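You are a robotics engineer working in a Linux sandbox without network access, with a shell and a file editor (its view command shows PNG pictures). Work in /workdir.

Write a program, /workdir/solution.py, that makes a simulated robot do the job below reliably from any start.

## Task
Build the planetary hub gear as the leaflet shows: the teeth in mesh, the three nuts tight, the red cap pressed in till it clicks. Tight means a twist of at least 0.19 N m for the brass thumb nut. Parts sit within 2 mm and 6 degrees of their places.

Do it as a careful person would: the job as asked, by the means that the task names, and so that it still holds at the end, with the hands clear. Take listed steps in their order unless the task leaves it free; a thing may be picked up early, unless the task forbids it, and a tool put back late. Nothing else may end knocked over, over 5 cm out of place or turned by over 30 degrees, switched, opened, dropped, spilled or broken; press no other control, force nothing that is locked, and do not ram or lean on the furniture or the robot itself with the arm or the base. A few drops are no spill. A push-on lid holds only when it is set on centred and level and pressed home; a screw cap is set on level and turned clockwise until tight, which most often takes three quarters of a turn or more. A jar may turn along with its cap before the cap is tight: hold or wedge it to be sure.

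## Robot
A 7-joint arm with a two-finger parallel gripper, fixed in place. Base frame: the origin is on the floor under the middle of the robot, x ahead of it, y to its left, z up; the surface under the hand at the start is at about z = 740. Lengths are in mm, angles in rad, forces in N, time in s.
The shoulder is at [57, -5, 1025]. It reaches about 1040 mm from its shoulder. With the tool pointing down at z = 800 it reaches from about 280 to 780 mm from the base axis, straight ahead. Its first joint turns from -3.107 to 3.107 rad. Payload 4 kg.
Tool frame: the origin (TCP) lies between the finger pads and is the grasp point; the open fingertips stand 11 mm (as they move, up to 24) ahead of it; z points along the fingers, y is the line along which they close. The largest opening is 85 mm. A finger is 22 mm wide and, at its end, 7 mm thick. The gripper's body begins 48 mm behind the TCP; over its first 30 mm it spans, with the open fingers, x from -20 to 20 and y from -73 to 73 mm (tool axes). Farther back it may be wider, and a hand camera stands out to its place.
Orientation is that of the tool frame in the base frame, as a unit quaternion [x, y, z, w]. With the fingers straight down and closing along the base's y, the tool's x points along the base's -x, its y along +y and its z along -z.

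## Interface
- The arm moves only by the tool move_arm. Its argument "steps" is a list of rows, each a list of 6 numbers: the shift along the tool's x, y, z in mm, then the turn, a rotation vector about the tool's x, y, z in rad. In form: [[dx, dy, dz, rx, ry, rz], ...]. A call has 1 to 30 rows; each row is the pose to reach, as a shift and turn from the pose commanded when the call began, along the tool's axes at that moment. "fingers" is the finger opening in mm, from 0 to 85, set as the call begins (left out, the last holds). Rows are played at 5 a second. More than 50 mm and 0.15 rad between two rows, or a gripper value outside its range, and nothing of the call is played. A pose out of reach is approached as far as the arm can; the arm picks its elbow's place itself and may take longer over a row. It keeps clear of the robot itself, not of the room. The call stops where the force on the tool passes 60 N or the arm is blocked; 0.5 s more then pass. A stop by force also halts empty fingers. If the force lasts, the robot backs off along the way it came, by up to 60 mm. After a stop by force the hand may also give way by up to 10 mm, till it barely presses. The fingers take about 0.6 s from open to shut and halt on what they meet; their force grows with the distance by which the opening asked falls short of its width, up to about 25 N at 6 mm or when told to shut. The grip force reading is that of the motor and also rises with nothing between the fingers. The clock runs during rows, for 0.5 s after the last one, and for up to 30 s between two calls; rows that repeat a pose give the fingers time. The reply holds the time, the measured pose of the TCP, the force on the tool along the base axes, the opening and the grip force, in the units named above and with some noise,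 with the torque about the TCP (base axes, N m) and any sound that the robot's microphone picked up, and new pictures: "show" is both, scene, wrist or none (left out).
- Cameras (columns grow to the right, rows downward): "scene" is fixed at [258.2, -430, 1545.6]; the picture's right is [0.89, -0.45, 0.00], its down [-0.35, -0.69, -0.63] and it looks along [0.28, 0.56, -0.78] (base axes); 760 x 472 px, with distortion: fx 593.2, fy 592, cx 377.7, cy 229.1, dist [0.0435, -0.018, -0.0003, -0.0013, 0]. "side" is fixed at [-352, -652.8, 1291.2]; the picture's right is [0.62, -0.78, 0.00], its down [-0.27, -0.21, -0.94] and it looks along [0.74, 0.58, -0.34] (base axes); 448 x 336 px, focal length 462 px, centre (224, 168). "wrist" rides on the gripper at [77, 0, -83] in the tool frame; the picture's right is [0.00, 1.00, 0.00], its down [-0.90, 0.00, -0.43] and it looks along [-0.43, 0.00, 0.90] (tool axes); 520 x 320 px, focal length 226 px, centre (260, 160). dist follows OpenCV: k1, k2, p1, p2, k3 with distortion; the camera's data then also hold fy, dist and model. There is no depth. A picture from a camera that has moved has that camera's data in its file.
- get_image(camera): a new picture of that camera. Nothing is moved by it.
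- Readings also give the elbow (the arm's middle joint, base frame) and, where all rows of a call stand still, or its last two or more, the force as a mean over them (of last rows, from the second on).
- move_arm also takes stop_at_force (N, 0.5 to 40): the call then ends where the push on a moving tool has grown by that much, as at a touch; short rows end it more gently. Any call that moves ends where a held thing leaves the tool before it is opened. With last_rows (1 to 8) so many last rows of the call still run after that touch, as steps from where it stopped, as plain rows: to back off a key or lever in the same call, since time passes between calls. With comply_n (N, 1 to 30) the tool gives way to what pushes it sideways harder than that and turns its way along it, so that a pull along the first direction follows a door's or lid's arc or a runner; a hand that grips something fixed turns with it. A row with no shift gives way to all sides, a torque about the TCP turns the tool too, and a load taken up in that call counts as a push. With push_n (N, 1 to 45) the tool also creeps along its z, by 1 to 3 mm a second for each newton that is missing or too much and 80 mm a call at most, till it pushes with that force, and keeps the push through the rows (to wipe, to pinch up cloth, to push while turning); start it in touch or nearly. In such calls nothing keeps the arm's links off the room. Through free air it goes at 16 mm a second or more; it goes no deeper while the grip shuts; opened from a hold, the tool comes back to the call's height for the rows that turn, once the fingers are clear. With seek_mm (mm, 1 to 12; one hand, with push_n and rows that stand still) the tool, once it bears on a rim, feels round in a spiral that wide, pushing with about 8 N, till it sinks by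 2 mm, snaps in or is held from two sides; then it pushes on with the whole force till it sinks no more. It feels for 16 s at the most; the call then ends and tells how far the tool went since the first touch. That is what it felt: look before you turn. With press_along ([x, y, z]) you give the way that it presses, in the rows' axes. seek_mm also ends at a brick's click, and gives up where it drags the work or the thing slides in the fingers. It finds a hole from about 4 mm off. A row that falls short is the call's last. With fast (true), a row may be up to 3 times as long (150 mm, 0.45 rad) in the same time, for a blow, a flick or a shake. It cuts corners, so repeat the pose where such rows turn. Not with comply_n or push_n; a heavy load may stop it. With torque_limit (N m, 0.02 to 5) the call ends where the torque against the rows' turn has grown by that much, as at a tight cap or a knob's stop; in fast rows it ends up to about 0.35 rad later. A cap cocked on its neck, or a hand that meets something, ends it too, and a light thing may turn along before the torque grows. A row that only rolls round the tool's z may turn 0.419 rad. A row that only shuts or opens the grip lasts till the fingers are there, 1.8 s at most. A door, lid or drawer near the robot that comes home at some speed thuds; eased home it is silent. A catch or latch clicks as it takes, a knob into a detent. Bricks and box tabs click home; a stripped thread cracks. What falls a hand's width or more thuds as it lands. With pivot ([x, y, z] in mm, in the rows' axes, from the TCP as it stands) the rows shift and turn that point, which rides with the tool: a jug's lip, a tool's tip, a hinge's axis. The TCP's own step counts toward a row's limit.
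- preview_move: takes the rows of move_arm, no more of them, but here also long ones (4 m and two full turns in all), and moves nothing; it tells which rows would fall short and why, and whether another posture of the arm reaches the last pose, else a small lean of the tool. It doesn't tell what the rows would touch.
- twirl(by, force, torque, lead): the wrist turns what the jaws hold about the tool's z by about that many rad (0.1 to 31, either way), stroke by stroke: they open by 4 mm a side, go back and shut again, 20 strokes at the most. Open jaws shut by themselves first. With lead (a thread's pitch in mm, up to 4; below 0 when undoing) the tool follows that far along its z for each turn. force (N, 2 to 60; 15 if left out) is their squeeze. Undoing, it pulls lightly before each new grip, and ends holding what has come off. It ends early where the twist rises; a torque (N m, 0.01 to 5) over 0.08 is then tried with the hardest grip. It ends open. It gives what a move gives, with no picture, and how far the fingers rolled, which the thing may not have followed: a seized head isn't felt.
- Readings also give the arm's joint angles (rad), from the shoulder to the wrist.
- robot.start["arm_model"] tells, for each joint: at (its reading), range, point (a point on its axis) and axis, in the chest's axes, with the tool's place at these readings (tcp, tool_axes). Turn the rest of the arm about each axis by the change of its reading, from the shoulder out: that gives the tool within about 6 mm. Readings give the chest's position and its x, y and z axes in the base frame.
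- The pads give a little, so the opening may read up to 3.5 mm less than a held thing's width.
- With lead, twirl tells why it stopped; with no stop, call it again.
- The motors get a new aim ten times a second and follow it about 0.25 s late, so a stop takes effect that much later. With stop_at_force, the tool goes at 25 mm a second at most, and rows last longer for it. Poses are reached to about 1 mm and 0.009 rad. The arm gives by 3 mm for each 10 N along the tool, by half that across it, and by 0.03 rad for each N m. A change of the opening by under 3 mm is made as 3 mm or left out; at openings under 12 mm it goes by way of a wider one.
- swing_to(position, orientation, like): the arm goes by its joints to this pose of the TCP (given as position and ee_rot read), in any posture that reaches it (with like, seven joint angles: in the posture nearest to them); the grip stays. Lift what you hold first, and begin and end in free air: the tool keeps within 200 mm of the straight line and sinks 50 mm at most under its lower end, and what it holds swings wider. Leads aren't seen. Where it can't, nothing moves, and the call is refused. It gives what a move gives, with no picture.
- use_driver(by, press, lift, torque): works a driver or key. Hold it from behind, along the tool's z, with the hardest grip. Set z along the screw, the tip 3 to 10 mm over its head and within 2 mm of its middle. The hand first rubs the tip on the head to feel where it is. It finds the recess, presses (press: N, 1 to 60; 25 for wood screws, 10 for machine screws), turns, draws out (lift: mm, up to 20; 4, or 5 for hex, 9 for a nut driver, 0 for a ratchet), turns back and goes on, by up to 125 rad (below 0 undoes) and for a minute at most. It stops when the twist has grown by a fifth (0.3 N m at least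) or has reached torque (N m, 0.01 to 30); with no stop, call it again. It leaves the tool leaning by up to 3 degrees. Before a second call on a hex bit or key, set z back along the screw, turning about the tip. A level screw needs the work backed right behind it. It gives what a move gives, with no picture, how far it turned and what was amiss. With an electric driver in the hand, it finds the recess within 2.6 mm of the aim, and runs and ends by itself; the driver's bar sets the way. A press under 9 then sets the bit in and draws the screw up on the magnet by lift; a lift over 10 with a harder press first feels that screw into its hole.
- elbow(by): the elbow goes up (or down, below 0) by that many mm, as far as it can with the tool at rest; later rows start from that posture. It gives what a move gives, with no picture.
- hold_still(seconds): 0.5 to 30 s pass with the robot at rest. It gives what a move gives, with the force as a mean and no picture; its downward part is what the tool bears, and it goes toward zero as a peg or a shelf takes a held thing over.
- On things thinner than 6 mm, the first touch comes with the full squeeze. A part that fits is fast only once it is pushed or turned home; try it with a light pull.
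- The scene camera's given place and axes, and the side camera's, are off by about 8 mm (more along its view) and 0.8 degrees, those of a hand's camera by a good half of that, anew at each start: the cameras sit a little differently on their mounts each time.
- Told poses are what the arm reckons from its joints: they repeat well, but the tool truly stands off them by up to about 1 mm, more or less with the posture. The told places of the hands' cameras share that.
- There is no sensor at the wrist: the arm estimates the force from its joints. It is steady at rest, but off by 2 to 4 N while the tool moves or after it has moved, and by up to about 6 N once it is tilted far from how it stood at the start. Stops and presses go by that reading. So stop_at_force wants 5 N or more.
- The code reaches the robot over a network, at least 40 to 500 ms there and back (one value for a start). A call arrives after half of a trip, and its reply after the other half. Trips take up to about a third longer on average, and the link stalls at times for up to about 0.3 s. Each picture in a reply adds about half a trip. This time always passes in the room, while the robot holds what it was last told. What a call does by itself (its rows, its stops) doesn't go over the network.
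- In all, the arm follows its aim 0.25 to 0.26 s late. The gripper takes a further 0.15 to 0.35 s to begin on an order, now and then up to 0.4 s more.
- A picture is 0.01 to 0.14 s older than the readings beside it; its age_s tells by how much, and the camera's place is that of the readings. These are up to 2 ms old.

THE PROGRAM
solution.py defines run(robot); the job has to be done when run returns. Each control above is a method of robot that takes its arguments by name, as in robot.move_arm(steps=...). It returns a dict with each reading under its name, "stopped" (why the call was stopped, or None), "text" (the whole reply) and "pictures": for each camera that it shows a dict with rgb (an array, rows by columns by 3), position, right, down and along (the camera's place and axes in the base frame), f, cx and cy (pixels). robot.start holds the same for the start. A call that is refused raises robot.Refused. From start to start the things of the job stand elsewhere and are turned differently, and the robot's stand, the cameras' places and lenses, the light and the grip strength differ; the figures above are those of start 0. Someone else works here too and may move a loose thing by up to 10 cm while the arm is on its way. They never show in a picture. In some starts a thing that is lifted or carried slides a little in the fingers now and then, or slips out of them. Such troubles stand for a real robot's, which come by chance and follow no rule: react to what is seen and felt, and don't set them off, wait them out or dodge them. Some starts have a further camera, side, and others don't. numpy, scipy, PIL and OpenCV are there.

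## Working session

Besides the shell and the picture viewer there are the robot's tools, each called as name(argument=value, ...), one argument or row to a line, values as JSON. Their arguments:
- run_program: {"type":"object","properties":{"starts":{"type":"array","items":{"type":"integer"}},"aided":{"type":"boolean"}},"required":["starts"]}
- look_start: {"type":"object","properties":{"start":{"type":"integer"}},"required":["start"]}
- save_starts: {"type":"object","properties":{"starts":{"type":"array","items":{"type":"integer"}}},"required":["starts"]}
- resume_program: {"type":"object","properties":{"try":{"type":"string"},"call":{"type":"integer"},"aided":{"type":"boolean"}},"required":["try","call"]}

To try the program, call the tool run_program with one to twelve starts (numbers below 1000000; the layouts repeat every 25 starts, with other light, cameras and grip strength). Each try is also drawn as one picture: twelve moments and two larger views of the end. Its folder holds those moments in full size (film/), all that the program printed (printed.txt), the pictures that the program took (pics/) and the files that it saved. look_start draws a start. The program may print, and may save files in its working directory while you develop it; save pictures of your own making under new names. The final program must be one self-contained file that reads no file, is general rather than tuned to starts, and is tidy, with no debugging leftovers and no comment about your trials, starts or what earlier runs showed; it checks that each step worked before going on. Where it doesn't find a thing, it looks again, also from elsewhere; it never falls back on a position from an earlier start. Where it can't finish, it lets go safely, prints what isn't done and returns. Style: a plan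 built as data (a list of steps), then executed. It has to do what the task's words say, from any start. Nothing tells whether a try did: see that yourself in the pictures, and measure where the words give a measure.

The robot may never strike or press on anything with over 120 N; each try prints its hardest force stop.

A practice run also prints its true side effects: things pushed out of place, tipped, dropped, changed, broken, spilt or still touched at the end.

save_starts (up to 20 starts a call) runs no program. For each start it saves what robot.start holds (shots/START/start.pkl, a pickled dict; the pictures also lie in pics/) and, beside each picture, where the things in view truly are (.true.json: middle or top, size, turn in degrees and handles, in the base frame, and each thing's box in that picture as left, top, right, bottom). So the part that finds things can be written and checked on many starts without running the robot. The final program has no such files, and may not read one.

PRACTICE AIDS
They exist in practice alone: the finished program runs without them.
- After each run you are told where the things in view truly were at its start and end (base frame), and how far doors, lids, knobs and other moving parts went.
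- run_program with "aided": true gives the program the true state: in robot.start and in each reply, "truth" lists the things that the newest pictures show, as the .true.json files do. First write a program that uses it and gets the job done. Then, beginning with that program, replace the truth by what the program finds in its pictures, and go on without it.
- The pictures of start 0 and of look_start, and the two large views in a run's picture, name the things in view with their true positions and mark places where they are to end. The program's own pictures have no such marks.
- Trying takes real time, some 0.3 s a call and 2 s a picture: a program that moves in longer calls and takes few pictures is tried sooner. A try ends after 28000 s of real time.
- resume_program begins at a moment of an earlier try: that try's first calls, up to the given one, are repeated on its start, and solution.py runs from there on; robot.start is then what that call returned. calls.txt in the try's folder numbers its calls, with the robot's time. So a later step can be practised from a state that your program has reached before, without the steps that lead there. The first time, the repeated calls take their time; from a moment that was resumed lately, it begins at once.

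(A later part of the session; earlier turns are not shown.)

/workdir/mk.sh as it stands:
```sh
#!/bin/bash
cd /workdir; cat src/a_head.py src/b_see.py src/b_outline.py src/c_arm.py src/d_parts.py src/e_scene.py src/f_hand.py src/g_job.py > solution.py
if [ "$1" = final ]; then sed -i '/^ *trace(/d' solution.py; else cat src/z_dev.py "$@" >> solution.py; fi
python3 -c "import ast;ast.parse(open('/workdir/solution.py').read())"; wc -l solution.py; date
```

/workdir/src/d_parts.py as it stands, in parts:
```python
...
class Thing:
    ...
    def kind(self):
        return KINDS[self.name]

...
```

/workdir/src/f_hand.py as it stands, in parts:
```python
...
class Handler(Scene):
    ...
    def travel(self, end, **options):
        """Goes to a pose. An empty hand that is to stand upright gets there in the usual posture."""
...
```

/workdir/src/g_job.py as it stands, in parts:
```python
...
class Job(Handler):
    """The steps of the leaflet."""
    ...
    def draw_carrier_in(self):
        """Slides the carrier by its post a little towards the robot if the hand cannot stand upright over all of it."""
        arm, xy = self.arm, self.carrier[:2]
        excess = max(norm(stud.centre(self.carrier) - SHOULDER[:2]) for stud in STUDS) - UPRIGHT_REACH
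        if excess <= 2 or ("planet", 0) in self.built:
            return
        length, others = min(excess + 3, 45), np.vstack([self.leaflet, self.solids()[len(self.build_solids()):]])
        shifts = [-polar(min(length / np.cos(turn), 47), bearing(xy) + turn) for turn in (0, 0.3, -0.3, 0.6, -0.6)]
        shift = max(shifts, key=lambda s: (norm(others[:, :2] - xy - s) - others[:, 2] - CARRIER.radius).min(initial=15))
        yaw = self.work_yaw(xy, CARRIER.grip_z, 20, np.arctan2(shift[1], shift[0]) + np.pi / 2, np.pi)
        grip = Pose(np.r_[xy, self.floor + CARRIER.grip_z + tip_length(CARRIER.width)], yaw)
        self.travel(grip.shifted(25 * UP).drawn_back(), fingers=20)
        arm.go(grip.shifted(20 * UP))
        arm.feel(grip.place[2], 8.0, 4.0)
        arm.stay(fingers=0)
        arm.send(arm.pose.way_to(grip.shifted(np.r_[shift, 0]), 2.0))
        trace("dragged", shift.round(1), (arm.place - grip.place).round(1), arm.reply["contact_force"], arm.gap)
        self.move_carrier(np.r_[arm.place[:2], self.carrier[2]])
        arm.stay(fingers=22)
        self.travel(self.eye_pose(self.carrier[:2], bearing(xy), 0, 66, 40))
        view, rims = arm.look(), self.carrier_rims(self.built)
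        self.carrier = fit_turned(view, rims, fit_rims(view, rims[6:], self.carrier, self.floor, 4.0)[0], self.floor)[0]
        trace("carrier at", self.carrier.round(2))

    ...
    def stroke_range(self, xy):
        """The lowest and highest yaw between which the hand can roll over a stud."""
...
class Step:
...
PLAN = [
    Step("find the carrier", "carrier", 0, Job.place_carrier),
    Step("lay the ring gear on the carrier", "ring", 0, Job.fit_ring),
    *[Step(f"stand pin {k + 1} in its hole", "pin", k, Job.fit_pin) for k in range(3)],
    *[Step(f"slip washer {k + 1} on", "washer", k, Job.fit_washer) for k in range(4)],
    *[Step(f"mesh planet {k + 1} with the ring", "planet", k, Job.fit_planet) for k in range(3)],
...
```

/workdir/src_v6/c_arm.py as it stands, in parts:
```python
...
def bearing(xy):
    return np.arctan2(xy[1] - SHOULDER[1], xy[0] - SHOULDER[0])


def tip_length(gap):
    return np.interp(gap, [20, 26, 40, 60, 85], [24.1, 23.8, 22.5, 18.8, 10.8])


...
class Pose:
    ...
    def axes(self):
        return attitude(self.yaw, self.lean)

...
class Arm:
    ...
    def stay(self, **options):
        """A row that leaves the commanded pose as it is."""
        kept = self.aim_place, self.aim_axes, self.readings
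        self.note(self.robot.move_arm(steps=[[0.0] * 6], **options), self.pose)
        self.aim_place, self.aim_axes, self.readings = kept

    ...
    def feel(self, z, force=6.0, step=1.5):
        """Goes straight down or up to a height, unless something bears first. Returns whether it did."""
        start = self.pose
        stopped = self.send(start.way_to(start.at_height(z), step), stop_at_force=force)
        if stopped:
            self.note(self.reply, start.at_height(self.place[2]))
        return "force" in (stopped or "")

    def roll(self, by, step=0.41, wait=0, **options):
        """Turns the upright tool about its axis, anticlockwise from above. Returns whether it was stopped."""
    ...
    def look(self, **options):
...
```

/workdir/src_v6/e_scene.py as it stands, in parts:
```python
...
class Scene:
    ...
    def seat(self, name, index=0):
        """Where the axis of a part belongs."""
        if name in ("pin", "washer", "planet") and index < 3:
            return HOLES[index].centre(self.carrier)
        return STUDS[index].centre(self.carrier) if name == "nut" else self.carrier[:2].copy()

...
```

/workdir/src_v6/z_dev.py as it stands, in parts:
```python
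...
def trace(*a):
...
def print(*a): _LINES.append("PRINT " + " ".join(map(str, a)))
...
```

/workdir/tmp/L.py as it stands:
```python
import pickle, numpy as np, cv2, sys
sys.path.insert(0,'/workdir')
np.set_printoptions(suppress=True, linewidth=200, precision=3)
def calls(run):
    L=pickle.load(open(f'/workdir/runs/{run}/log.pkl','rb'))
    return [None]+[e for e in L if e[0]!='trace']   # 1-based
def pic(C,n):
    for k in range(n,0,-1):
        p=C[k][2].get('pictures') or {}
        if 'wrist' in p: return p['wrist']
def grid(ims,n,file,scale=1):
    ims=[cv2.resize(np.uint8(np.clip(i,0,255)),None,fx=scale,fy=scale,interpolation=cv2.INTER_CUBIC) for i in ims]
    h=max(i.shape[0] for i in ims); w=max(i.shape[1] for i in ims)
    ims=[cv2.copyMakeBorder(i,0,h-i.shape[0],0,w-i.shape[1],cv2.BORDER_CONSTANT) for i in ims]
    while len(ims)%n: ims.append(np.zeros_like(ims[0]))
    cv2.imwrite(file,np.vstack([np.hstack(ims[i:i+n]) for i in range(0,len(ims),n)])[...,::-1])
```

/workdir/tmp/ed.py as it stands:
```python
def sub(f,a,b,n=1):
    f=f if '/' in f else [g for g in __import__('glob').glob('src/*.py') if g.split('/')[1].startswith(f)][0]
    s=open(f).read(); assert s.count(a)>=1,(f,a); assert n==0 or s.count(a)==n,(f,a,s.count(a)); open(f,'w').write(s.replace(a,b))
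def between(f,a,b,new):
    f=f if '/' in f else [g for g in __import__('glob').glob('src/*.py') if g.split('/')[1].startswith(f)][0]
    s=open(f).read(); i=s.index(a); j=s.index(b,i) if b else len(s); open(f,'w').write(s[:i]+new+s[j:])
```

```bash
cd /workdir && echo == 115; awk '/STEP put the cover/{f=1} /STEP start nut 1/{f=0} f' runs/024_start115/trace.txt | grep -v "^PRINT\|stock\|strays" | cut -c1-150; echo == 101;  awk '/STEP start nut 1/{f=1} /STEP tighten nut 1/{f=0} f' runs/024_start101/trace.txt | grep -v "^PRINT\|stock\|strays" | cut -c1-150; echo == 119; awk '/STEP mesh the sun/{f=1} /STEP put the cover/{f=0} f' runs/024_start119/trace.txt | grep -v "^PRINT\|stock\|strays" | cut -c1-150; echo; for s in "planet" "the sun" "cover"; do for r in runs/024*; do awk -v s="$s" '/STEP/{f=($0 ~ s)} f&&/touched/{printf "%s ", $3}' $r/trace.txt; done; echo; done; grep -h "lowered cap" runs/024*/trace.txt | awk '{printf "%s ", $4}'
```

```text
== 115
[307] STEP put the cover on t 522.7 cpu 10.8
[309] measure cover [417.   500.6    0.24] [ 0.1 -0.4] 0.93 1.0
[312] grip cover [-0.31 -0.37 20.6 ] 35.1 21.5 [1.4, -0.4, 1.5] 0.0 0.0 0.0
[317] carrier [ 0.026 -0.234  0.004] 0.88
[319] lowered cover 16.66 [0.4  0.24] [1.5, -2.3, -1.3]
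[319] TROUBLE the cover does not go home
[324] put down cover [390. 370.] 3.3 0.0 0.0 True
[326] STEP put the cover on t 556.4 cpu 11.2
[328] measure cover [390.79 370.31   0.06] [0.8 0.3] 0.94 1.0
[331] grip cover [-0.23 -0.29 20.5 ] 34.8 21.3 [0.0, -0.4, 0.6] 0.0 0.0 0.0
[335] carrier [ 0.019  0.182 -0.002] 0.78
[337] lowered cover -0.59 [ 0.13 -0.09] [0.4, -0.8, -0.3]
[341] carrier [ 0.05  -0.097 -0.   ] 0.95
[341] seat cover 0 [ 0.26 -0.04] 0.84 1.0
[343] touched -0.5
== 101
[326] STEP start nut 1 on its stud t 586.6 cpu 11.8
[328] measure nut [421.48 135.75   0.  ] [-0.4 -0.2] 0.99 1.0
[331] grip nut [-0.24 -0.14 26.8 ] 0.0 34.9 [-0.2, 0.2, 0.8] 0.0 0.0 0.0
[332] TROUBLE the fingers missed the nut
[333] STEP start nut 1 on its stud t 598.2 cpu 12.0
[335] measure nut [488.65 217.7    0.  ] [-0.3 -0.7] 1.0 1.0
[338] grip nut [ 0.42  0.26 26.7 ] 24.8 43.1 [1.3, 0.3, -0.7] 0.0 0.0 0.0
[342] carrier [ 0.109 -0.089 -0.001] 0.99
[344] lowered nut 0.58 [-0.01  0.22] [2.3, -0.6, 1.9]
[347] pull True 0.0 [1.1, 0.0, -1.1]
== 119
[264] STEP mesh the sun with the planets t 457.7 cpu 9.7
[266] carrier [0.244 0.19  0.006] 0.8
[266] sunphase 4.6 [ 0.  -0.4  0.3] [0.94 0.89 0.96]
[268] measure sun [680.58  30.39  -0.03] [-0.2  0.7] 1.0 0.91
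[271] grip sun [ 0.24 -0.44 27.6 ] 18.8 25.7 [1.9, -0.7, -0.7] 0.0 0.0 0.0
[272] STOPPED stopped in row 4: the held thing left the tool; the commanded pose is now the measured one [680.3, 30.7, 797.9]
[272] TROUBLE the sun slipped in the fingers
[274] STEP mesh the sun with the planets t 471.8 cpu 10.0
[276] carrier [-0.286  0.107  0.002] 0.67
[276] sunphase 4.8 [ 0.  -0.4  0.3] [0.93 0.9  0.96]
[282] LOCATE sun 1.77 [681.  30.] [680.6  30.5  12. ] [0. 0. 1.] ([680.0, 30.0, 12.0], 0, 173.0)
[284] measure sun [680.24  30.8   -0.13] [-0.3  0.3] 1.0 0.85
[287] grip sun [-0.01 -0.01 27.9 ] 18.8 25.1 [0.1, -1.8, 0.6] -0.26 0.0 0.0
[291] carrier [ 0.034 -0.154 -0.002] 0.69
[291] sunphase 4.5 [ 0.1 -0.2  0.2] [0.93 0.92 0.97]
[294] lowered sun -0.24 [-0.03 -0.15] [0.7, -0.2, -0.3]
[298] carrier [ 0.251 -0.264 -0.004] 0.66
[298] seat sun 0 [ 0.21 -0.02] 1.0 0.7
[300] touched 0.0

0.0 0.1 0.4 0.1 0.1 0.2 0.3 -0.1 0.3 0.3 0.4 -0.1 0.2 0.2 0.0 -0.3 -0.1 -0.1 0.0 -0.5 0.0 0.0 0.1 -0.3 0.0 -0.2 0.2 -0.3 0.0 -0.1 0.2 -0.2 0.0 0.1 0.1 -0.3 0.1 0.1 0.2 -0.2 0.2 0.1 0.2 -0.3 0.0 0.1 0.2 0.0 
0.1 -0.1 -0.1 -0.3 -0.5 -0.3 -0.3 -0.2 -0.3 -0.2 -0.3 0.0 
-0.5 -0.6 -0.8 -0.5 -0.7 -0.4 -0.6 -0.5 -0.7 -0.4 
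0.87 3.48 0.62 0.48 1.28 0.5 0.68 1.08 3.7 0.24 3.07 3.19 1.48 0.88 
```

```bash
cd /workdir && for r in runs/024*; do if grep "lowered cap" $r/trace.txt | grep -q "cap 3"; then echo == $r; awk '/STEP press the cap/{f=1} f' $r/trace.txt | grep -v "^PRINT\|stock\|strays\|STEP" | cut -c1-130; fi; done; for r in runs/024*; do echo "$r $(grep nutslack $r/trace.txt | awk '{printf "%s ", $3}')"; done
```

```text
== runs/024_start103
[593] measure cap [ 571.84 -113.42    0.  ] [ 0.3 -1. ] 1.0 1.0
[596] grip cap [-0.17 -0.25 23.5 ] 30.0 37.5 [-1.4, -1.7, 3.0] 0.0 0.0 0.0
[600] carrier [ 0.648  0.091 -0.001] 0.85
[602] lowered cap 3.48 [-0.31  0.87] [-1.9, 1.8, 1.6]
[603] seek [662.6 239.3 827.5] [-7.8, -6.1, 9.6] , 1.0]]
[605] lowered cap 0.62 [-0.61  1.27] [-7.6, -5.7, 9.4]
[608] reaim [ 0.7  2.4 -2.3] 0.009 [-1.2, 0.2, -0.6]
[611] touched 0.9
[611] captop 73.4 []
[612] SOUND snap
[612] press 16 72.3 ['snap']
[614] carrier [-0.578 -0.268 -0.003] 0.8
[614] seat cap 0 [-0.64  0.24] 0.63 1.0
== runs/024_start114
[517] measure cap [618.91 203.02   0.  ] [-0.2 -0.3] 1.0 1.0
[520] grip cap [-0.36  0.12 23.5 ] 30.0 39.8 [0.1, 1.1, 0.0] 0.0 0.0 0.0
[524] carrier [0.372 0.123 0.006] 0.91
[526] lowered cap 3.7 [ 0.56 -0.2 ] [-0.1, 0.6, 1.6]
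[527] seek [472.4 316.7 826.9] [2.0, -3.7, 9.2] , 1.0]]
[529] lowered cap 0.24 [-0.14 -0.1 ] [2.6, -3.0, 7.0]
[532] reaim [-2.9  1.9 -3.6] 0.012 [0.3, 1.5, -0.4]
[535] touched 0.7
[535] captop 73.2 []
[536] SOUND snap
[536] press 16 71.9 ['snap']
[538] carrier [ 0.06  -0.081  0.003] 0.87
[538] seat cap 0 [ 0.21 -0.1 ] 0.76 1.0
== runs/024_start115
[528] measure cap [627.73  -3.05   0.  ] [-0.4 -1. ] 1.0 1.0
[531] grip cap [ 0.28 -0.21 23.7 ] 30.0 22.6 [0.6, -0.6, 0.6] 0.0 0.0 0.0
[533] STOPPED stopped in row 5: the held thing left the tool; the commanded pose is now the measured one [628.5, 83.4, 804.4]
[533] TROUBLE a move ended early (stopped in row 5: the held thing left the tool; the commanded pose is now the measured one)
[541] LOCATE cap 2.15 [628.  63.] [629.3  38.5  10. ] [0. 0. 1.] None
[543] measure cap [629.28  38.08   0.  ] [ 0.  -0.4] 1.0 1.0
[546] grip cap [-0.31  0.46 23.9 ] 29.7 21.6 [0.2, -1.4, 2.2] 0.0 0.0 0.0
[550] carrier [-0.113 -0.217  0.005] 0.95
[552] lowered cap 3.07 [ 0.19 -0.16] [-0.2, -0.9, 2.1]
[553] seek [470.7 222.  830.6] [-3.9, -3.4, 9.4] , 1.0]]
[555] lowered cap 3.19 [0.79 0.54] [-2.1, -2.4, 3.7]
[559] touched 0.8
[559] captop 73.3 []
[560] SOUND snap
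[560] press 16 72.2 ['snap', 'snap']
[562] carrier [0.253 0.306 0.001] 0.95
[562] seat cap 0 [0.56 0.41] 0.82 1.0
runs/024_start100 6.0 0.4 0.3 5.9 0.1 0.4 
runs/024_start101 5.9 0.4 0.4 6.1 0.5 0.4 6.1 0.2 0.4 
runs/024_start103 5.7 0.5 0.4 6.0 0.2 0.4 6.0 0.3 0.5 
runs/024_start104 6.1 0.2 0.2 5.8 0.2 0.2 6.0 0.1 0.1 
runs/024_start105 5.9 0.2 0.1 5.8 0.4 0.2 5.8 0.2 0.1 
runs/024_start108 5.8 0.2 0.4 5.8 0.1 0.2 5.9 0.4 0.5 
runs/024_start109 5.7 0.2 0.1 5.8 0.3 0.1 5.8 0.3 0.3 
runs/024_start112 5.8 0.2 0.1 5.9 0.0 0.3 5.9 0.4 0.3 
runs/024_start114 5.8 0.3 0.0 5.9 0.2 0.4 5.8 0.1 0.2 
runs/024_start115 5.9 0.3 0.4 5.8 0.3 0.2 6.0 0.5 0.5 
runs/024_start117 6.0 0.7 0.4 6.1 0.5 0.4 6.2 0.4 0.3 
runs/024_start119 5.9 0.3 0.4 6.0 0.4 0.3 5.5 0.6 0.3 
```

```bash
cd /workdir && for s in 115 119 104; do echo == $s; awk '/STEP tighten nut 2/{f=1} /STEP start nut 3/{f=0} f' runs/024_start$s/trace.txt | grep -E "stroke|nutslack" | tail -9 | cut -c1-110; done; grep -i -E "nut|twist|tight" runs/024_start115/printed.txt | head; PYTHONPATH=$PYTHONPATH:tmp python3 -c "
from L import *
C=calls('024_start115'); print([x for x in C[-4][2].get('truth',[]) if 'nut' in x['name']][:1])
for n in range(len(C)-1,0,-1):
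    if C[n][2].get('truth'): print([x for x in C[n][2]['truth'] if 'nut' in x['name']][:1]); break"
```

```text
== 115
[435] stroke False 5.0 24.8 20.7 0.14 [-0.1, -2.2, 0.9]
[437] stroke False 5.0 24.0 5.9 0.12 [1.4, -3.8, 3.4]
[439] stroke True 0.59 24.3 20.2 0.25 [-0.6, 0.5, 1.1]
[441] stroke False 0.86 24.8 21.3 0.27 [0.1, 1.9, 1.1]
[445] nutslack 0.3
[449] stroke True 1.14 24.8 20.3 0.11 [-0.3, 0.3, 1.7]
[451] stroke False 5.0 24.8 21.9 0.36 [-0.4, -0.1, 5.0]
[455] nutslack 0.2
[458] stroke False 1.2 24.8 22.0 0.33 [-0.1, -1.9, 1.6]
== 119
[411] stroke False 5.0 24.8 18.7 -0.06 [-0.4, -3.6, 0.0]
[413] stroke False 5.0 24.1 18.2 0.16 [0.9, -4.6, -0.8]
[415] stroke False 5.0 24.8 19.2 0.09 [0.0, -5.9, -2.0]
[417] stroke False 2.7 24.8 19.0 0.08 [2.3, -1.2, 2.4]
[421] nutslack 0.4
[425] stroke False 5.0 24.4 18.1 0.16 [-0.2, 0.3, -0.4]
[427] stroke False 1.28 24.1 17.6 0.08 [-0.1, 0.1, 2.5]
[431] nutslack 0.3
[434] stroke False 1.2 24.8 24.7 0.22 [0.0, -0.9, -0.3]
== 104
[445] stroke False 5.0 24.8 20.0 -0.09 [-1.5, 0.5, -0.3]
[447] stroke False 5.0 24.0 20.4 -0.03 [-0.9, -1.4, -0.4]
[449] stroke False 1.44 24.5 18.7 -0.18 [-3.9, 2.0, -0.4]
[453] nutslack 0.2
[457] stroke False 5.0 24.8 21.0 0.09 [-2.3, -0.2, 1.1]
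[459] stroke False 1.28 24.8 22.0 -0.02 [-3.8, 2.3, -0.5]
[463] nutslack 0.2
[466] stroke True 0.2 24.0 42.0 -0.08 [-2.2, 1.9, -0.7]
[468] stroke True 0.38 24.5 41.7 -0.04 [-1.9, -0.3, -0.3]
[{'name': 'brass thumb nut', 'centre': [498.0, 197.0, 799.0], 'size': [25.0, 25.0, 22.0], 'yaw': 124.0, 'tilt': 0, 'foot_top_z': [788.0, 810.0]}]
[{'name': 'brass thumb nut', 'centre': [498.0, 197.0, 799.0], 'size': [25.0, 25.0, 22.0], 'yaw': 124.0, 'tilt': 0, 'foot_top_z': [788.0, 810.0]}]
```

```bash
cd /workdir && export PYTHONPATH=$PYTHONPATH:tmp; cat > tmp/tw.py <<'EOF'
from L import *
import glob,sys
for f in sorted(glob.glob(sys.argv[1])):
    run=f.split('/')[1]; C=calls(run); out=[]
    for n in range(1,len(C)-1):
        kw=C[n][1]
        if isinstance(kw,dict) and kw.get('torque_limit') and kw.get('fingers')==0:
            nx=C[n+1][1]; still=not np.any(np.abs(np.array(nx['steps']))>1e-9)
            a,b=C[n][2],C[n+1][2]
            out.append(f"{'S' if a['stopped'] else '-'}{a['ft_torque'][2]-b['ft_torque'][2]:.2f}{'' if still else '*'}")
            g=a['gripper_force']
    print(run[-8:],g,' '.join(out))
EOF
python3 tmp/tw.py 'runs/024*/trace.txt'; python3 -c "
from L import *
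C=calls('024_start119')
for n in range(409,437): 
    r=C[n][2]; k=C[n][1]; print(n,len(k.get('steps',[])),round(k['steps'][-1][5],2),k.get('fingers'),r['ft_torque'],r['finger_gap'],r['gripper_force'],[x['yaw'] for x in r.get('truth',[]) if 'nut' in x['name']])
print(C[434][2]['text'][:900])"
```

```text
409 2 5.0 20.8 [-0.09, 0.3, 0.09] 24.1 19.0 [-90.0, 33.0]
410 2 -5.0 31.3 [0.15, 0.02, -0.05] 31.7 0.1 [-90.0, 33.0]
411 2 5.0 20.8 [0.0, 0.06, -0.06] 24.8 18.7 [-90.0, 106.0]
412 2 -5.0 31.3 [-0.03, -0.17, 0.02] 31.4 0.0 [-90.0, 106.0]
413 2 5.0 20.8 [0.21, 0.34, 0.16] 24.1 18.2 [-90.0, -177.0]
414 2 -5.0 31.3 [-0.02, 0.01, 0.03] 31.7 0.0 [-90.0, -177.0]
415 2 5.0 20.8 [0.31, 0.18, 0.09] 24.8 19.2 [-90.0, -104.0]
416 2 -5.0 31.3 [-0.09, 0.18, 0.12] 31.4 0.0 [-90.0, -104.0]
417 2 2.7 20.8 [-0.11, 0.24, 0.08] 24.8 19.0 [-90.0, -142.0]
418 2 -0.0 31.3 [0.09, 0.26, 0.12] 32.0 0.0 [-90.0, -142.0]
419 2 0.0 None [0.3, 0.32, 0.09] 32.0 0.1 [-90.0, -142.0]
420 2 -0.19 8 [-0.08, -0.15, -0.03] 7.9 0.1 [-90.0, -142.0]
421 2 0.0 None [-0.04, -0.1, 0.07] 7.9 0.2 [-90.0, -142.0]
422 2 -2.47 31.3 [-0.08, 0.29, 0.11] 32.0 0.1 [-90.0, -142.0]
423 2 -0.03 31.3 [0.16, 0.11, 0.13] 32.0 0.0 [-90.0, -142.0]
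424 2 -0.0 None [0.02, 0.0, 0.13] 31.7 0.0 [-90.0, -142.0]
425 2 5.0 20.8 [-0.11, 0.0, 0.16] 24.4 18.1 [-90.0, -143.0]
426 2 -5.0 31.3 [0.03, 0.13, 0.15] 31.7 0.2 [-90.0, -143.0]
427 2 1.28 20.8 [-0.1, 0.27, 0.08] 24.1 17.6 [-90.0, -144.0]
428 2 -0.0 31.3 [-0.12, 0.27, 0.14] 31.7 0.0 [-90.0, -144.0]
429 2 0.0 None [-0.26, -0.11, 0.06] 31.7 0.1 [-90.0, -144.0]
430 2 1.22 8 [-0.08, 0.32, -0.04] 7.6 0.1 [-90.0, -144.0]
431 2 0.0 None [-0.08, 0.02, -0.05] 7.6 0.0 [-90.0, -144.0]
432 2 -0.6 31.3 [-0.08, 0.01, 0.14] 31.7 0.0 [-90.0, -144.0]
433 2 -0.0 None [0.14, 0.22, 0.16] 31.7 0.2 [-90.0, -144.0]
434 2 1.2 0.0 [0.08, -0.11, 0.22] 24.8 24.7 [-90.0, -145.0]
435 2 -0.0 31.3 [0.1, -0.1, 0.01] 31.4 0.2 [-90.0, -145.0]
436 2 -0.07 34.3 [-0.07, 0.15, -0.01] 34.0 0.0 [-90.0, -145.0]
t: 948.2
position: [671.5, 127.7, 827.0]
ee_rot: [0.981, -0.193, -0.001, 0.001]
contact_force: [0.0, -0.9, -0.3]
ft_torque: [0.08, -0.11, 0.22]
finger_gap: 24.8
gripper_force: 24.7
joint angles: [0.302, 0.948, 0.222, 1.073, -0.197, 1.141, -0.476]
elbow: [389.0, 96.9, 1269.0]
joints allow a turn about the tool's z of: [2.967, -4.014]
chest position: [-0.1, -0.1, 1024.8]
chest axes: [[1.0, 0.0, 0.0], [0.0, 1.0, 0.0], [0.0, 0.0, 1.0]]Traceback (most recent call last):
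  File "/workdir/tmp/tw.py", line 8, in <module>
    nx=C[n+1][1]; still=not np.any(np.abs(np.array(nx['steps']))>1e-9)
                                          ~~~~~~~~^^^^^^^^^^^^^
ValueError: setting an array element with a sequence. The requested array has an inhomogeneous shape after 1 dimensions. The detected shape was (2,) + inhomogeneous part.
```

```bash
cd /workdir && export PYTHONPATH=$PYTHONPATH:tmp; sed -i "s/np.array(nx\['steps'\])/np.array(nx['steps'][-1])/" tmp/tw.py; python3 tmp/tw.py 'runs/024*/trace.txt';  python3 tmp/tw.py 'runs/015*/trace.txt'; grep -l "twirl" runs/*/solution.py | head; ls tmp | tr '\n' ' '
```

```text
start100 42.4 S-0.14* S-0.01 S-0.20* S-0.15
start101 43.1 S-0.10* S0.00 S-0.13* S-0.12 S0.31* S-0.11
start103 38.0 -0.14 S0.06* S-0.02 S0.06* S0.01
start104 41.8 S-0.14* S-0.13 S-0.11* S0.00 S-0.15* S-0.17
start105 21.8 -0.01 -0.13 S-0.07* -0.13
start108 42.8 S0.00* S-0.04 S-0.17* S-0.10 S0.12* S-0.18
start109 28.9 -0.24 S0.24* --0.07 -0.11
start112 20.4 S0.34* -0.14 -0.13 -0.08
start114 39.6 S-0.11* S-0.20 S-0.21* S-0.03 S-0.31* S-0.18
start115 21.8 S-0.07* -0.23 -0.10 -0.12
start117 36.7 S0.01* S-0.14 S-0.08 S-0.16* S-0.02
start119 24.7 S0.10* S-0.10 -0.21 S-0.03* -0.14
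runs/005_start0/solution.py
runs/005_start16/solution.py
runs/005_start9/solution.py
runs/006_start0/solution.py
runs/006_start16/solution.py
runs/006_start9/solution.py
runs/007_start0/solution.py
runs/008_start0/solution.py
runs/009_start0/solution.py
runs/014_start2/solution.py
L.py a.png a1.py a2.py a3.py a4.py a5.py a6.py b.png cal1.py cal2.py cal3.py cal4.py cap.py col.py cov.py crim.py cv.py dev_cap.py dev_drop.py dev_inject.py dev_nut.py dev_nut2.py dev_nut3.py dev_pinch.py dev_pinch2.py dev_pinch3.py dev_resume.py dev_ring.py dev_seed.py dev_short.py dev_touch.py dull.py dull2.py e1.py e2.py e3.py e4.py e7.py e8.py ed.py fall.pkl g.png g1.py geo.py kept.py kv.py ld.py leaf105.png leaf170.png leaf250.png lf.py loc.py m0.png m1.py m12.png m16.png m2.py m4.png m8.png meas.py mkfall.py mock.py mount0.npy mount1.npy mount13.npy mount18.npy mount3.npy mount7.npy mountb0.npy mountb1.npy mountb13.npy mountb18.npy mountb3.npy mountb7.npy o0.txt o1.txt p2.py p3.py p4.py p5.py p6.py parts0.png parts1.png parts2.png pinch.pkl q1.py q2.py q3.py replay.py rg.py s0.png s1.png s13.png s18.png s3.png s7.png side.py slips.py slips2.py slips3.py sv.py sv2.py sv3.py t1.py t_out.py tw.py w0.png w1.png x1.py x2.py x3.py x4.py x5.py x6.py x7.py Traceback (most recent call last):
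  File "/workdir/tmp/tw.py", line 12, in <module>
    print(run[-8:],g,' '.join(out))
                   ^
NameError: name 'g' is not defined
```

```bash
cd /workdir && cat tmp/dev_nut3.py; ls runs | grep -E "^01[0-4]" | tr '\n' ' '; tail -40 runs/014_start2/trace.txt | cut -c1-200
```

```text
def _flip(job, _):
    arm = job.arm
    def q(t): trace("FLIP", t, np.round(arm.reply["joint angles"], 2), arm.place, round(arm.pose.yaw, 2), _T[0])
    z = job.floor + 130
    try:
        job.travel(Pose(np.r_[SHOULDER[:2] + polar(560, 0.9), z], 0.9, 1.05)); q("leaned")
        arm.go(Pose(np.r_[SHOULDER[:2] + polar(560, 1.1), z], 0.75, 1.05)); q("aside")
        arm.go(Pose(np.r_[SHOULDER[:2] + polar(560, 1.1), z], 0.75, 0.05)); q("up")
        job.travel(Pose(np.r_[SHOULDER[:2] + polar(560, 0.5), z], 0.5, 0)); q("after")
    except Exception as e:
        trace("FLIP failed", repr(e)[:300]); q("end")
def _nutlab(job, index):
    arm = job.arm; rng = np.random.default_rng(1); xy = job.seat("nut", 0)
    def yaw():
        t = _truth(job, "nut", xy); return t and norm(np.array(t[0][:2]) - xy) < 5 and t[2]
    def test(by, step=0.045, **k):
        arm.roll(by, step, 3, fingers=0, **k); arm.stay()
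        a, f = arm.reply["ft_torque"][2], arm.reply["gripper_force"]
        arm.stay(fingers=31); arm.stay(); b = arm.reply["ft_torque"][2]
        if arm.pose.yaw < bearing(xy) - 1.5: arm.roll(2.0 + rng.random())
        return round(by, 2), round(a - b, 2), f, yaw()
    arm.look(); trace("LAB tight", yaw())
    trace("LAB peak", *[test(-rng.uniform(0.04, 0.3)) for _ in range(16)])
    trace("LAB undo", *[test(0.1) for _ in range(8)])
    trace("LAB redo", *[test(-0.08) for _ in range(18)])
    trace("LAB fast", *[test(-2.0, 0.41) for _ in range(4)])
    trace("LAB slow", *[test(-1.0, 0.04) for _ in range(3)])
_find0 = Job.find
def _find(job, name):
    if name == "nut":
        for t in job.things:
            tr = t.name == "nut" and _truth(job, "nut", t.xy)
            if tr and norm(np.array(tr[0][:2]) - t.xy) < 8: t.score += 3
    return _find0(job, name)
Job.find = _find
_steps = {s.text: s for s in PLAN}
_names0 = [s.part for s in PLAN if s.part != "carrier"]
Job.wanted_names = lambda job: list(dict.fromkeys(_names0))
_rims0 = Job.carrier_rims
Job.carrier_rims = lambda job, built: (_rims0(job, built)[3:] if ("cover", 0) in built else _rims0(job, built))
PLAN[:] = [PLAN[0], Step("flip", "cap", 0, _flip), _steps["put the cover on"], _steps["start nut 1 on its stud"], _steps["tighten nut 1"], Step("lab", "cap", 0, _nutlab)]
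ATTEMPTS = 2
010_start1 010_start10 010_start13 010_start16 010_start18 010_start2 010_start3 010_start4 010_start5 010_start6 010_start7 010_start8 011_start1 011_start13 011_start3 011_start6 012_start0 012_start11 012_start12 012_start14 012_start15 012_start2 012_start5 012_start9 013_start0 014_start2 [4] stroke False 6.0 24.0 6.1 0.03
[6] stroke False 6.0 24.0 19.3 0.1
[8] stroke False 6.0 24.0 19.6 0.19
[10] stroke False 6.0 24.0 19.4 -0.08
[12] stroke False 6.0 24.4 20.3 0.09
[16] run down ([420.0, 175.0, 800.0], 76.0, 14.0)
[17] STOPPED the twist at the wrist rose to the torque asked for
[18] twirl s rolled: 5.829 | strokes: 4 | stopped: the twist at the wrist rose to the torque asked for ([420.0, 175.0, 799.0], 95.0, 14.0)
[21] twirl s rolled: 8.727 | strokes: 6 ([420.0, 175.0, 799.0], 91.0, 14.0)
[47] probe -1 [-0.09, -0.13, -0.02, -0.16, -0.01, 0.11, 0.13, 0.16, -0.03, 0.01, 0.07, 0.0, -0.15, 0.04, 0.38, 0.15, 0.21, -0.06, -0.03, -0.08, 0.11, 0.06] ([420.0, 175.0, 799.0], 90.0, 14.0)
[54] probe -1 [0.01, 0.1, 0.05, 0.22, 0.13, -0.05] ([420.0, 175.0, 799.0], 89.0, 14.0)
[77] probe 1 [-0.03, -0.19, -0.29, -0.39, -0.38, -0.34, -0.28, -0.39, -0.32, -0.29, -0.19, -0.23, -0.08, -0.07, -0.15, 0.06, 0.05, -0.07, -0.04, -0.08, -0.08, 0.01] ([420.0, 175.0, 799.0], 94.0, 14.0)
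```

```bash
cd /workdir && grep -l "LAB" runs/*/trace.txt; for f in $(grep -l "LAB" runs/*/trace.txt); do echo $f; grep LAB $f | cut -c1-520 | sed 's/, /,/g'; done | head -40
```

```text
runs/016_start0/trace.txt
runs/016_start11/trace.txt
runs/016_start2/trace.txt
runs/016_start6/trace.txt
runs/016_start0/trace.txt
[123] LAB tight -169.0
[188] LAB peak (-0.17,0.23,24.8,-170.0) (-0.29,0.09,24.8,-170.0) (-0.08,0.07,25.1,-170.0) (-0.29,0.08,25.1,-170.0) (-0.12,0.15,24.6,-170.0) (-0.15,0.13,25.0,-171.0) (-0.15,-0.04,24.8,-171.0) (-0.18,0.14,24.9,-171.0) (-0.05,0.18,24.7,-172.0) (-0.24,-0.02,24.9,-172.0) (-0.18,0.11,24.4,-172.0) (-0.13,0.08,25.0,-173.0) (-0.24,0.05,25.0,-173.0) (-0.12,0.17,25.0,-173.0) (-0.16,0.02,24.9,-173.0) (-0.07,0.02,24.3,-173.0)
[220] LAB undo (0.1,0.01,24.4,-173.0) (0.1,-0.1,24.8,-173.0) (0.1,-0.25,24.7,-172.0) (0.1,0.0,24.8,-172.0) (0.1,0.04,24.7,-171.0) (0.1,-0.1,25.0,-171.0) (0.1,0.06,25.0,-171.0) (0.1,-0.09,24.6,-171.0)
[292] LAB redo (-0.08,0.01,24.8,-171.0) (-0.08,0.06,25.2,-172.0) (-0.08,0.16,24.9,-172.0) (-0.08,0.05,24.5,-172.0) (-0.08,-0.01,24.3,-172.0) (-0.08,-0.05,24.8,-172.0) (-0.08,0.04,24.9,-172.0) (-0.08,0.23,24.6,-173.0) (-0.08,0.12,24.9,-173.0) (-0.08,-0.04,25.3,-173.0) (-0.08,0.05,24.9,-173.0) (-0.08,0.13,25.1,-173.0) (-0.08,0.05,25.2,-173.0) (-0.08,0.15,25.1,-173.0) (-0.08,0.18,24.6,-174.0) (-0.08,0.05,24.8,-174.0) (-0.08,0.06,24.7,-174.0) (-0.08,-0.04,25.1,-174.
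[312] LAB fast (-2.0,-0.05,24.3,-174.0) (-2.0,0.0,24.8,-175.0) (-2.0,0.11,24.8,-176.0) (-2.0,-0.06,24.8,-177.0)
[325] LAB slow (-1.0,0.21,24.4,-177.0) (-1.0,0.18,25.0,-178.0) (-1.0,0.18,25.3,-179.0)
runs/016_start11/trace.txt
[133] LAB tight -3.0
[198] LAB peak (-0.17,0.07,41.4,-3.0) (-0.29,0.13,41.9,-6.0) (-0.08,0.07,42.1,-6.0) (-0.29,0.16,42.0,-7.0) (-0.12,0.18,41.6,-10.0) (-0.26,0.22,41.6,-10.0) (-0.15,0.24,41.6,-13.0) (-0.18,0.14,41.4,-13.0) (-0.05,0.0,41.9,-13.0) (-0.24,0.31,42.1,-14.0) (-0.18,0.08,41.5,-16.0) (-0.13,0.13,42.4,-16.0) (-0.24,0.19,42.1,-16.0) (-0.12,0.19,41.8,-19.0) (-0.16,0.11,42.1,-20.0) (-0.07,0.17,41.8,-20.0)
[230] LAB undo (0.1,-0.05,41.9,-19.0) (0.1,-0.07,41.8,-19.0) (0.1,0.04,42.2,-19.0) (0.1,-0.11,41.8,-18.0) (0.1,-0.13,41.7,-16.0) (0.1,-0.29,42.0,-14.0) (0.1,-0.22,41.8,-13.0) (0.1,0.02,41.3,-13.0)
[303] LAB redo (-0.08,0.21,41.8,-13.0) (-0.08,0.1,42.0,-13.0) (-0.08,0.0,41.8,-13.0) (-0.08,0.09,41.6,-13.0) (-0.08,0.21,42.0,-13.0) (-0.08,0.25,41.4,-16.0) (-0.08,0.25,41.8,-16.0) (-0.08,0.16,41.9,-16.0) (-0.08,0.12,41.2,-16.0) (-0.08,0.03,41.8,-16.0) (-0.08,0.03,42.3,-16.0) (-0.08,0.21,41.7,-17.0) (-0.08,0.18,42.0,-18.0) (-0.08,0.27,41.8,-18.0) (-0.08,0.19,41.7,-19.0) (-0.08,0.21,41.4,-19.0) (-0.08,-0.02,41.8,-19.0) (-0.08,0.0,41.9,-19.0)
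[322] LAB fast (-2.0,0.09,41.8,-22.0) (-2.0,0.27,41.7,-38.0) (-2.0,0.18,41.5,-49.0) (-2.0,0.06,42.1,-57.0)
[335] LAB slow (-1.0,0.19,42.2,-65.0) (-1.0,0.11,41.8,-70.0) (-1.0,0.12,41.5,-73.0)
runs/016_start2/trace.txt
[125] LAB tight -79.0
[190] LAB peak (-0.17,-0.01,21.6,-79.0) (-0.29,-0.03,21.8,-79.0) (-0.08,0.2,21.9,-80.0) (-0.29,0.09,22.0,-80.0) (-0.12,0.05,21.7,-80.0) (-0.26,-0.01,21.4,-80.0) (-0.15,0.09,21.2,-80.0) (-0.18,0.05,21.5,-80.0) (-0.05,0.15,21.8,-80.0) (-0.24,-0.2,22.1,-80.0) (-0.18,0.06,21.6,-81.0) (-0.13,-0.08,21.3,-81.0) (-0.24,-0.14,22.0,-81.0) (-0.12,0.1,21.9,-81.0) (-0.16,-0.09,22.1,-81.0) (-0.07,-0.09,21.7,-81.0)
[222] LAB undo (0.1,-0.09,21.4,-81.0) (0.1,-0.02,22.4,-81.0) (0.1,0.02,22.1,-81.0) (0.1,-0.1,21.9,-80.0) (0.1,-0.17,21.8,-80.0) (0.1,-0.13,21.4,-79.0) (0.1,-0.01,21.3,-79.0) (0.1,0.05,22.2,-79.0)
[295] LAB redo (-0.08,0.18,21.7,-79.0) (-0.08,0.0,21.8,-79.0) (-0.08,0.06,21.8,-79.0) (-0.08,-0.04,22.0,-79.0) (-0.08,-0.08,21.9,-79.0) (-0.08,0.1,21.8,-80.0) (-0.08,0.13,21.6,-80.0) (-0.08,0.14,21.8,-80.0) (-0.08,0.19,21.9,-80.0) (-0.08,0.01,21.5,-80.0) (-0.08,-0.05,21.7,-80.0) (-0.08,-0.07,21.8,-80.0) (-0.08,0.15,21.2,-80.0) (-0.08,-0.03,22.3,-81.0) (-0.08,-0.03,21.7,-81.0) (-0.08,0.01,22.0,-81.0) (-0.08,-0.01,21.4,-81.0) (-0.08,-0.07,21.7,-81.0)
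[314] LAB fast (-2.0,0.14,22.2,-81.0) (-2.0,-0.04,21.9,-81.0) (-2.0,0.11,22.5,-81.0) (-2.0,-0.16,22.1,-82.0)
[327] LAB slow (-1.0,0.01,22.0,-82.0) (-1.0,0.03,21.7,-83.0) (-1.0,0.11,21.8,-83.0)
runs/016_start6/trace.txt
[121] LAB tight 128.0
[186] LAB peak (-0.17,0.04,19.9,128.0) (-0.29,0.14,19.9,128.0) (-0.08,0.2,19.1,127.0) (-0.29,0.06,19.9,127.0) (-0.12,0.08,19.6,127.0) (-0.26,0.0,19.7,127.0) (-0.15,0.21,19.6,127.0) (-0.18,0.06,19.9,126.0) (-0.05,0.06,19.2,126.0) (-0.24,0.07,20.1,126.0) (-0.18,0.12,19.4,126.0) (-0.13,0.15,19.7,126.0) (-0.24,0.13,19.7,126.0) (-0.12,0.1,19.9,125.0) (-0.16,0.12,20.1,125.0) (-0.07,0.21,20.0,125.0)
[218] LAB undo (0.1,-0.15,20.0,126.0) (0.1,-0.03,19.8,126.0) (0.1,0.03,19.7,126.0) (0.1,-0.05,19.8,126.0) (0.1,-0.06,19.9,127.0) (0.1,0.16,20.2,127.0) (0.1,-0.05,20.3,127.0) (0.1,-0.02,19.3,127.0)
[291] LAB redo (-0.08,0.14,20.6,127.0) (-0.08,0.13,20.1,127.0) (-0.08,-0.01,19.6,127.0) (-0.08,0.01,20.2,127.0) (-0.08,0.02,20.1,127.0) (-0.08,0.0,19.6,127.0) (-0.08,0.08,19.5,126.0) (-0.08,0.17,19.9,126.0) (-0.08,0.08,19.6,126.0) (-0.08,0.07,19.7,126.0) (-0.08,-0.02,20.2,126.0) (-0.08,0.09,19.8,126.0) (-0.08,0.14,20.4,126.0) (-0.08,0.16,20.2,126.0) (-0.08,0.11,19.8,125.0) (-0.08,0.02,20.0,125.0) (-0.08,-0.09,19.7,125.0) (-0.08,0.01,19.6,125.0)
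[310] LAB fast (-2.0,-0.04,19.8,125.0) (-2.0,-0.21,19.9,125.0) (-2.0,-0.2,19.9,125.0) (-2.0,0.14,19.3,124.0)
[323] LAB slow (-1.0,0.05,19.3,124.0) (-1.0,0.07,19.9,123.0) (-1.0,0.11,20.5,123.0)
```

```bash
cd /workdir && cat resume.sh; grep "STEP press" runs/024_start112/trace.txt; cat > tmp/e9.py <<'EOF'
from ed import *
sub('f_','''        arm.stay(fingers=0)
        middle, axis = arm.axes.T''','''        arm.stay(fingers=0)
        if kind is RING and thing.measured:     # it swivels as a finger settles on its teeth
            swivelled, share = kind.fit(arm.look(), thing.xy, self.floor, 4.0)
            trace("swivel", (arm.axes.T @ np.r_[swivelled[:2] - thing.xy, 0]).round(2), round(share, 2))
            thing.xy = swivelled[:2] if share > 0.6 else thing.xy
        middle, axis = arm.axes.T''')
EOF
export PYTHONPATH=$PYTHONPATH:tmp; python3 tmp/e9.py; cat > tmp/dev_gauge.py <<'EOF'

def _gauge(job, _):
    arm, xy = job.arm, job.seat("nut", 2); rng = np.random.default_rng(0)
    low, high = job.stroke_range(xy); first = np.clip(bearing(xy) + 0.5, min(low + 1.2, high), high)
    job.travel(Pose(np.r_[xy, job.floor + NUT_TIPS + tip_length(NUT.width) + 16], first), fingers=31)
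    arm.feel(arm.pose.place[2] - 16, 9.0, 4.0)
    for opening, limits in ((31, (0.06, 0.1, 0.15, 0.2, 0.25, 0.3)), (0, (0.2, 0.25, 0.3, 0.35, 0.4, 0.45))):
        for limit in limits:
            out = []
            for _ in range(8):
                arm.stay(fingers=opening)
                y = arm.pose.yaw
                stopped = arm.roll(-0.6, 0.045, 2, torque_limit=limit)
                out.append(round(y - arm.pose.yaw, 2) if stopped else "-")
                arm.roll(first - arm.pose.yaw, wait=3, fingers=31)
            trace("GAUGE", opening, limit, *out)
PLAN[-1] = Step("gauge", "nut", 0, _gauge)
EOF
```

```text
#!/bin/bash
# resume.sh RUN CALL [extra dev file]
cd /workdir; python3 - "$@" <<'P'
import pickle,sys,base64,zlib
st=pickle.load(open(f'runs/{sys.argv[1]}/states.pkl','rb'))[int(sys.argv[2])]
open('tmp/dev_resume.py','w').write("import base64 as _b, zlib as _z\n_RESUME.append(_z.decompress(_b.b64decode(%r)))\n"%base64.b64encode(zlib.compress(st)).decode()+(open(sys.argv[3]).read() if len(sys.argv)>3 else ''))
P
./mk.sh tmp/dev_resume.py
[536] STEP press the cap in t 1225.2 cpu 15.3
```

```bash
cd /workdir && ./resume.sh 024_start112 536 tmp/dev_gauge.py
```

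```text
1999 solution.py
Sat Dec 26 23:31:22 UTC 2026
```

resume_program(
  try="024_start112",
  call=536,
  aided=true,
)

```text
start 112: the program ran to its end; ended at 1876 s after 294 calls; force stops 0; side effects: none; picture: runs/025_start112/film.png
truly, at the start (base frame, mm): planet carrier middle [465.0, 318.0, 768.0], turned 21.0 degrees; black ring gear middle [721.0, 413.0, 749.0], turned -5.0 degrees; planet pin middle [564.0, 545.0, 766.0], turned -78.0 degrees; planet gear middle [656.0, 27.0, 752.0], turned -91.0 degrees; planet pin middle [573.0, 502.0, 766.0], turned -78.0 degrees; planet gear middle [691.0, -35.0, 752.0], turned -19.0 degrees; planet pin middle [582.0, 459.0, 766.0], turned -78.0 degrees; planet gear middle [627.0, 134.0, 752.0], turned 31.0 degrees; bronze thrust washer middle [507.0, 169.0, 756.0], turned -91.0 degrees; bronze thrust washer middle [506.0, 123.0, 756.0], turned -91.0 degrees; bronze thrust washer middle [506.0, 77.0, 756.0], turned -91.0 degrees; bronze thrust washer middle [505.0, 31.0, 756.0], turned -91.0 degrees; sun gear middle [711.0, 170.0, 752.0], turned -133.0 degrees; blue carrier cover middle [544.0, 709.0, 749.0], turned 49.0 degrees; brass thumb nut middle [835.0, 10.0, 751.0], turned 118.0 degrees; brass thumb nut middle [672.0, 252.0, 751.0], turned 107.0 degrees
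truly, at the end (base frame, mm): planet carrier middle [464.0, 318.0, 768.0], turned 21.0 degrees; black ring gear middle [465.0, 319.0, 761.0], turned 42.0 degrees; planet pin middle [452.0, 350.0, 765.0], turned -80.0 degrees; planet gear middle [498.0, 313.0, 769.0], turned -47.0 degrees; planet pin middle [443.0, 292.0, 765.0], turned -88.0 degrees; planet gear middle [444.0, 292.0, 769.0], turned 24.0 degrees; planet pin middle [498.0, 313.0, 765.0], turned -84.0 degrees; planet gear middle [453.0, 350.0, 769.0], turned 72.0 degrees; bronze thrust washer middle [465.0, 318.0, 756.0], turned -56.0 degrees; bronze thrust washer middle [498.0, 313.0, 756.0], turned -33.0 degrees; bronze thrust washer middle [452.0, 350.0, 756.0], turned -57.0 degrees; bronze thrust washer middle [443.0, 292.0, 756.0], turned -56.0 degrees; sun gear middle [464.0, 319.0, 769.0], turned -110.0 degrees; blue carrier cover middle [465.0, 319.0, 791.0], turned 21.0 degrees; brass thumb nut middle [487.0, 347.0, 799.0], turned 119.0 degrees; brass thumb nut middle [478.0, 284.0, 799.0], turned 92.0 degrees
['[0] STEP gauge t 0.0 cpu 1.7'] 0 troubles PRINT The hub gear is built.
```

```bash
cd /workdir; grep -E "GAUGE|TROUBLE" runs/025*/trace.txt | cut -c1-150
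```

```text
[26] GAUGE 31 0.06 - 0.28 0.06 0.36 - 0.39 0.54 0.04
[50] GAUGE 31 0.1 0.08 - 0.04 0.13 0.17 0.05 - -
[74] GAUGE 31 0.15 - - 0.51 0.19 - 0.14 - -
[98] GAUGE 31 0.2 - - - - 0.14 - - -
[122] GAUGE 31 0.25 - - - - - 0.25 - -
[146] GAUGE 31 0.3 - - - - - - - -
[170] GAUGE 0 0.2 0.24 0.25 0.26 0.22 0.26 0.23 0.06 0.12
[194] GAUGE 0 0.25 - 0.25 0.24 0.31 0.26 0.27 0.28 0.3
[218] GAUGE 0 0.3 0.42 - - 0.31 - 0.3 0.32 -
[242] GAUGE 0 0.35 0.33 0.37 - 0.39 - 0.37 - -
[266] GAUGE 0 0.4 - - 0.37 - - - - -
[290] GAUGE 0 0.45 - - - - - - - -
```

```bash
cd /workdir && cat > tmp/dev_ringonly.py <<'EOF'

_names0 = [s.part for s in PLAN if s.part != "carrier"]
Job.wanted_names = lambda job: list(dict.fromkeys(_names0))
PLAN[:] = PLAN[:2]
EOF
./mk.sh tmp/dev_ringonly.py
```

```text
1984 solution.py
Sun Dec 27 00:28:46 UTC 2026
```

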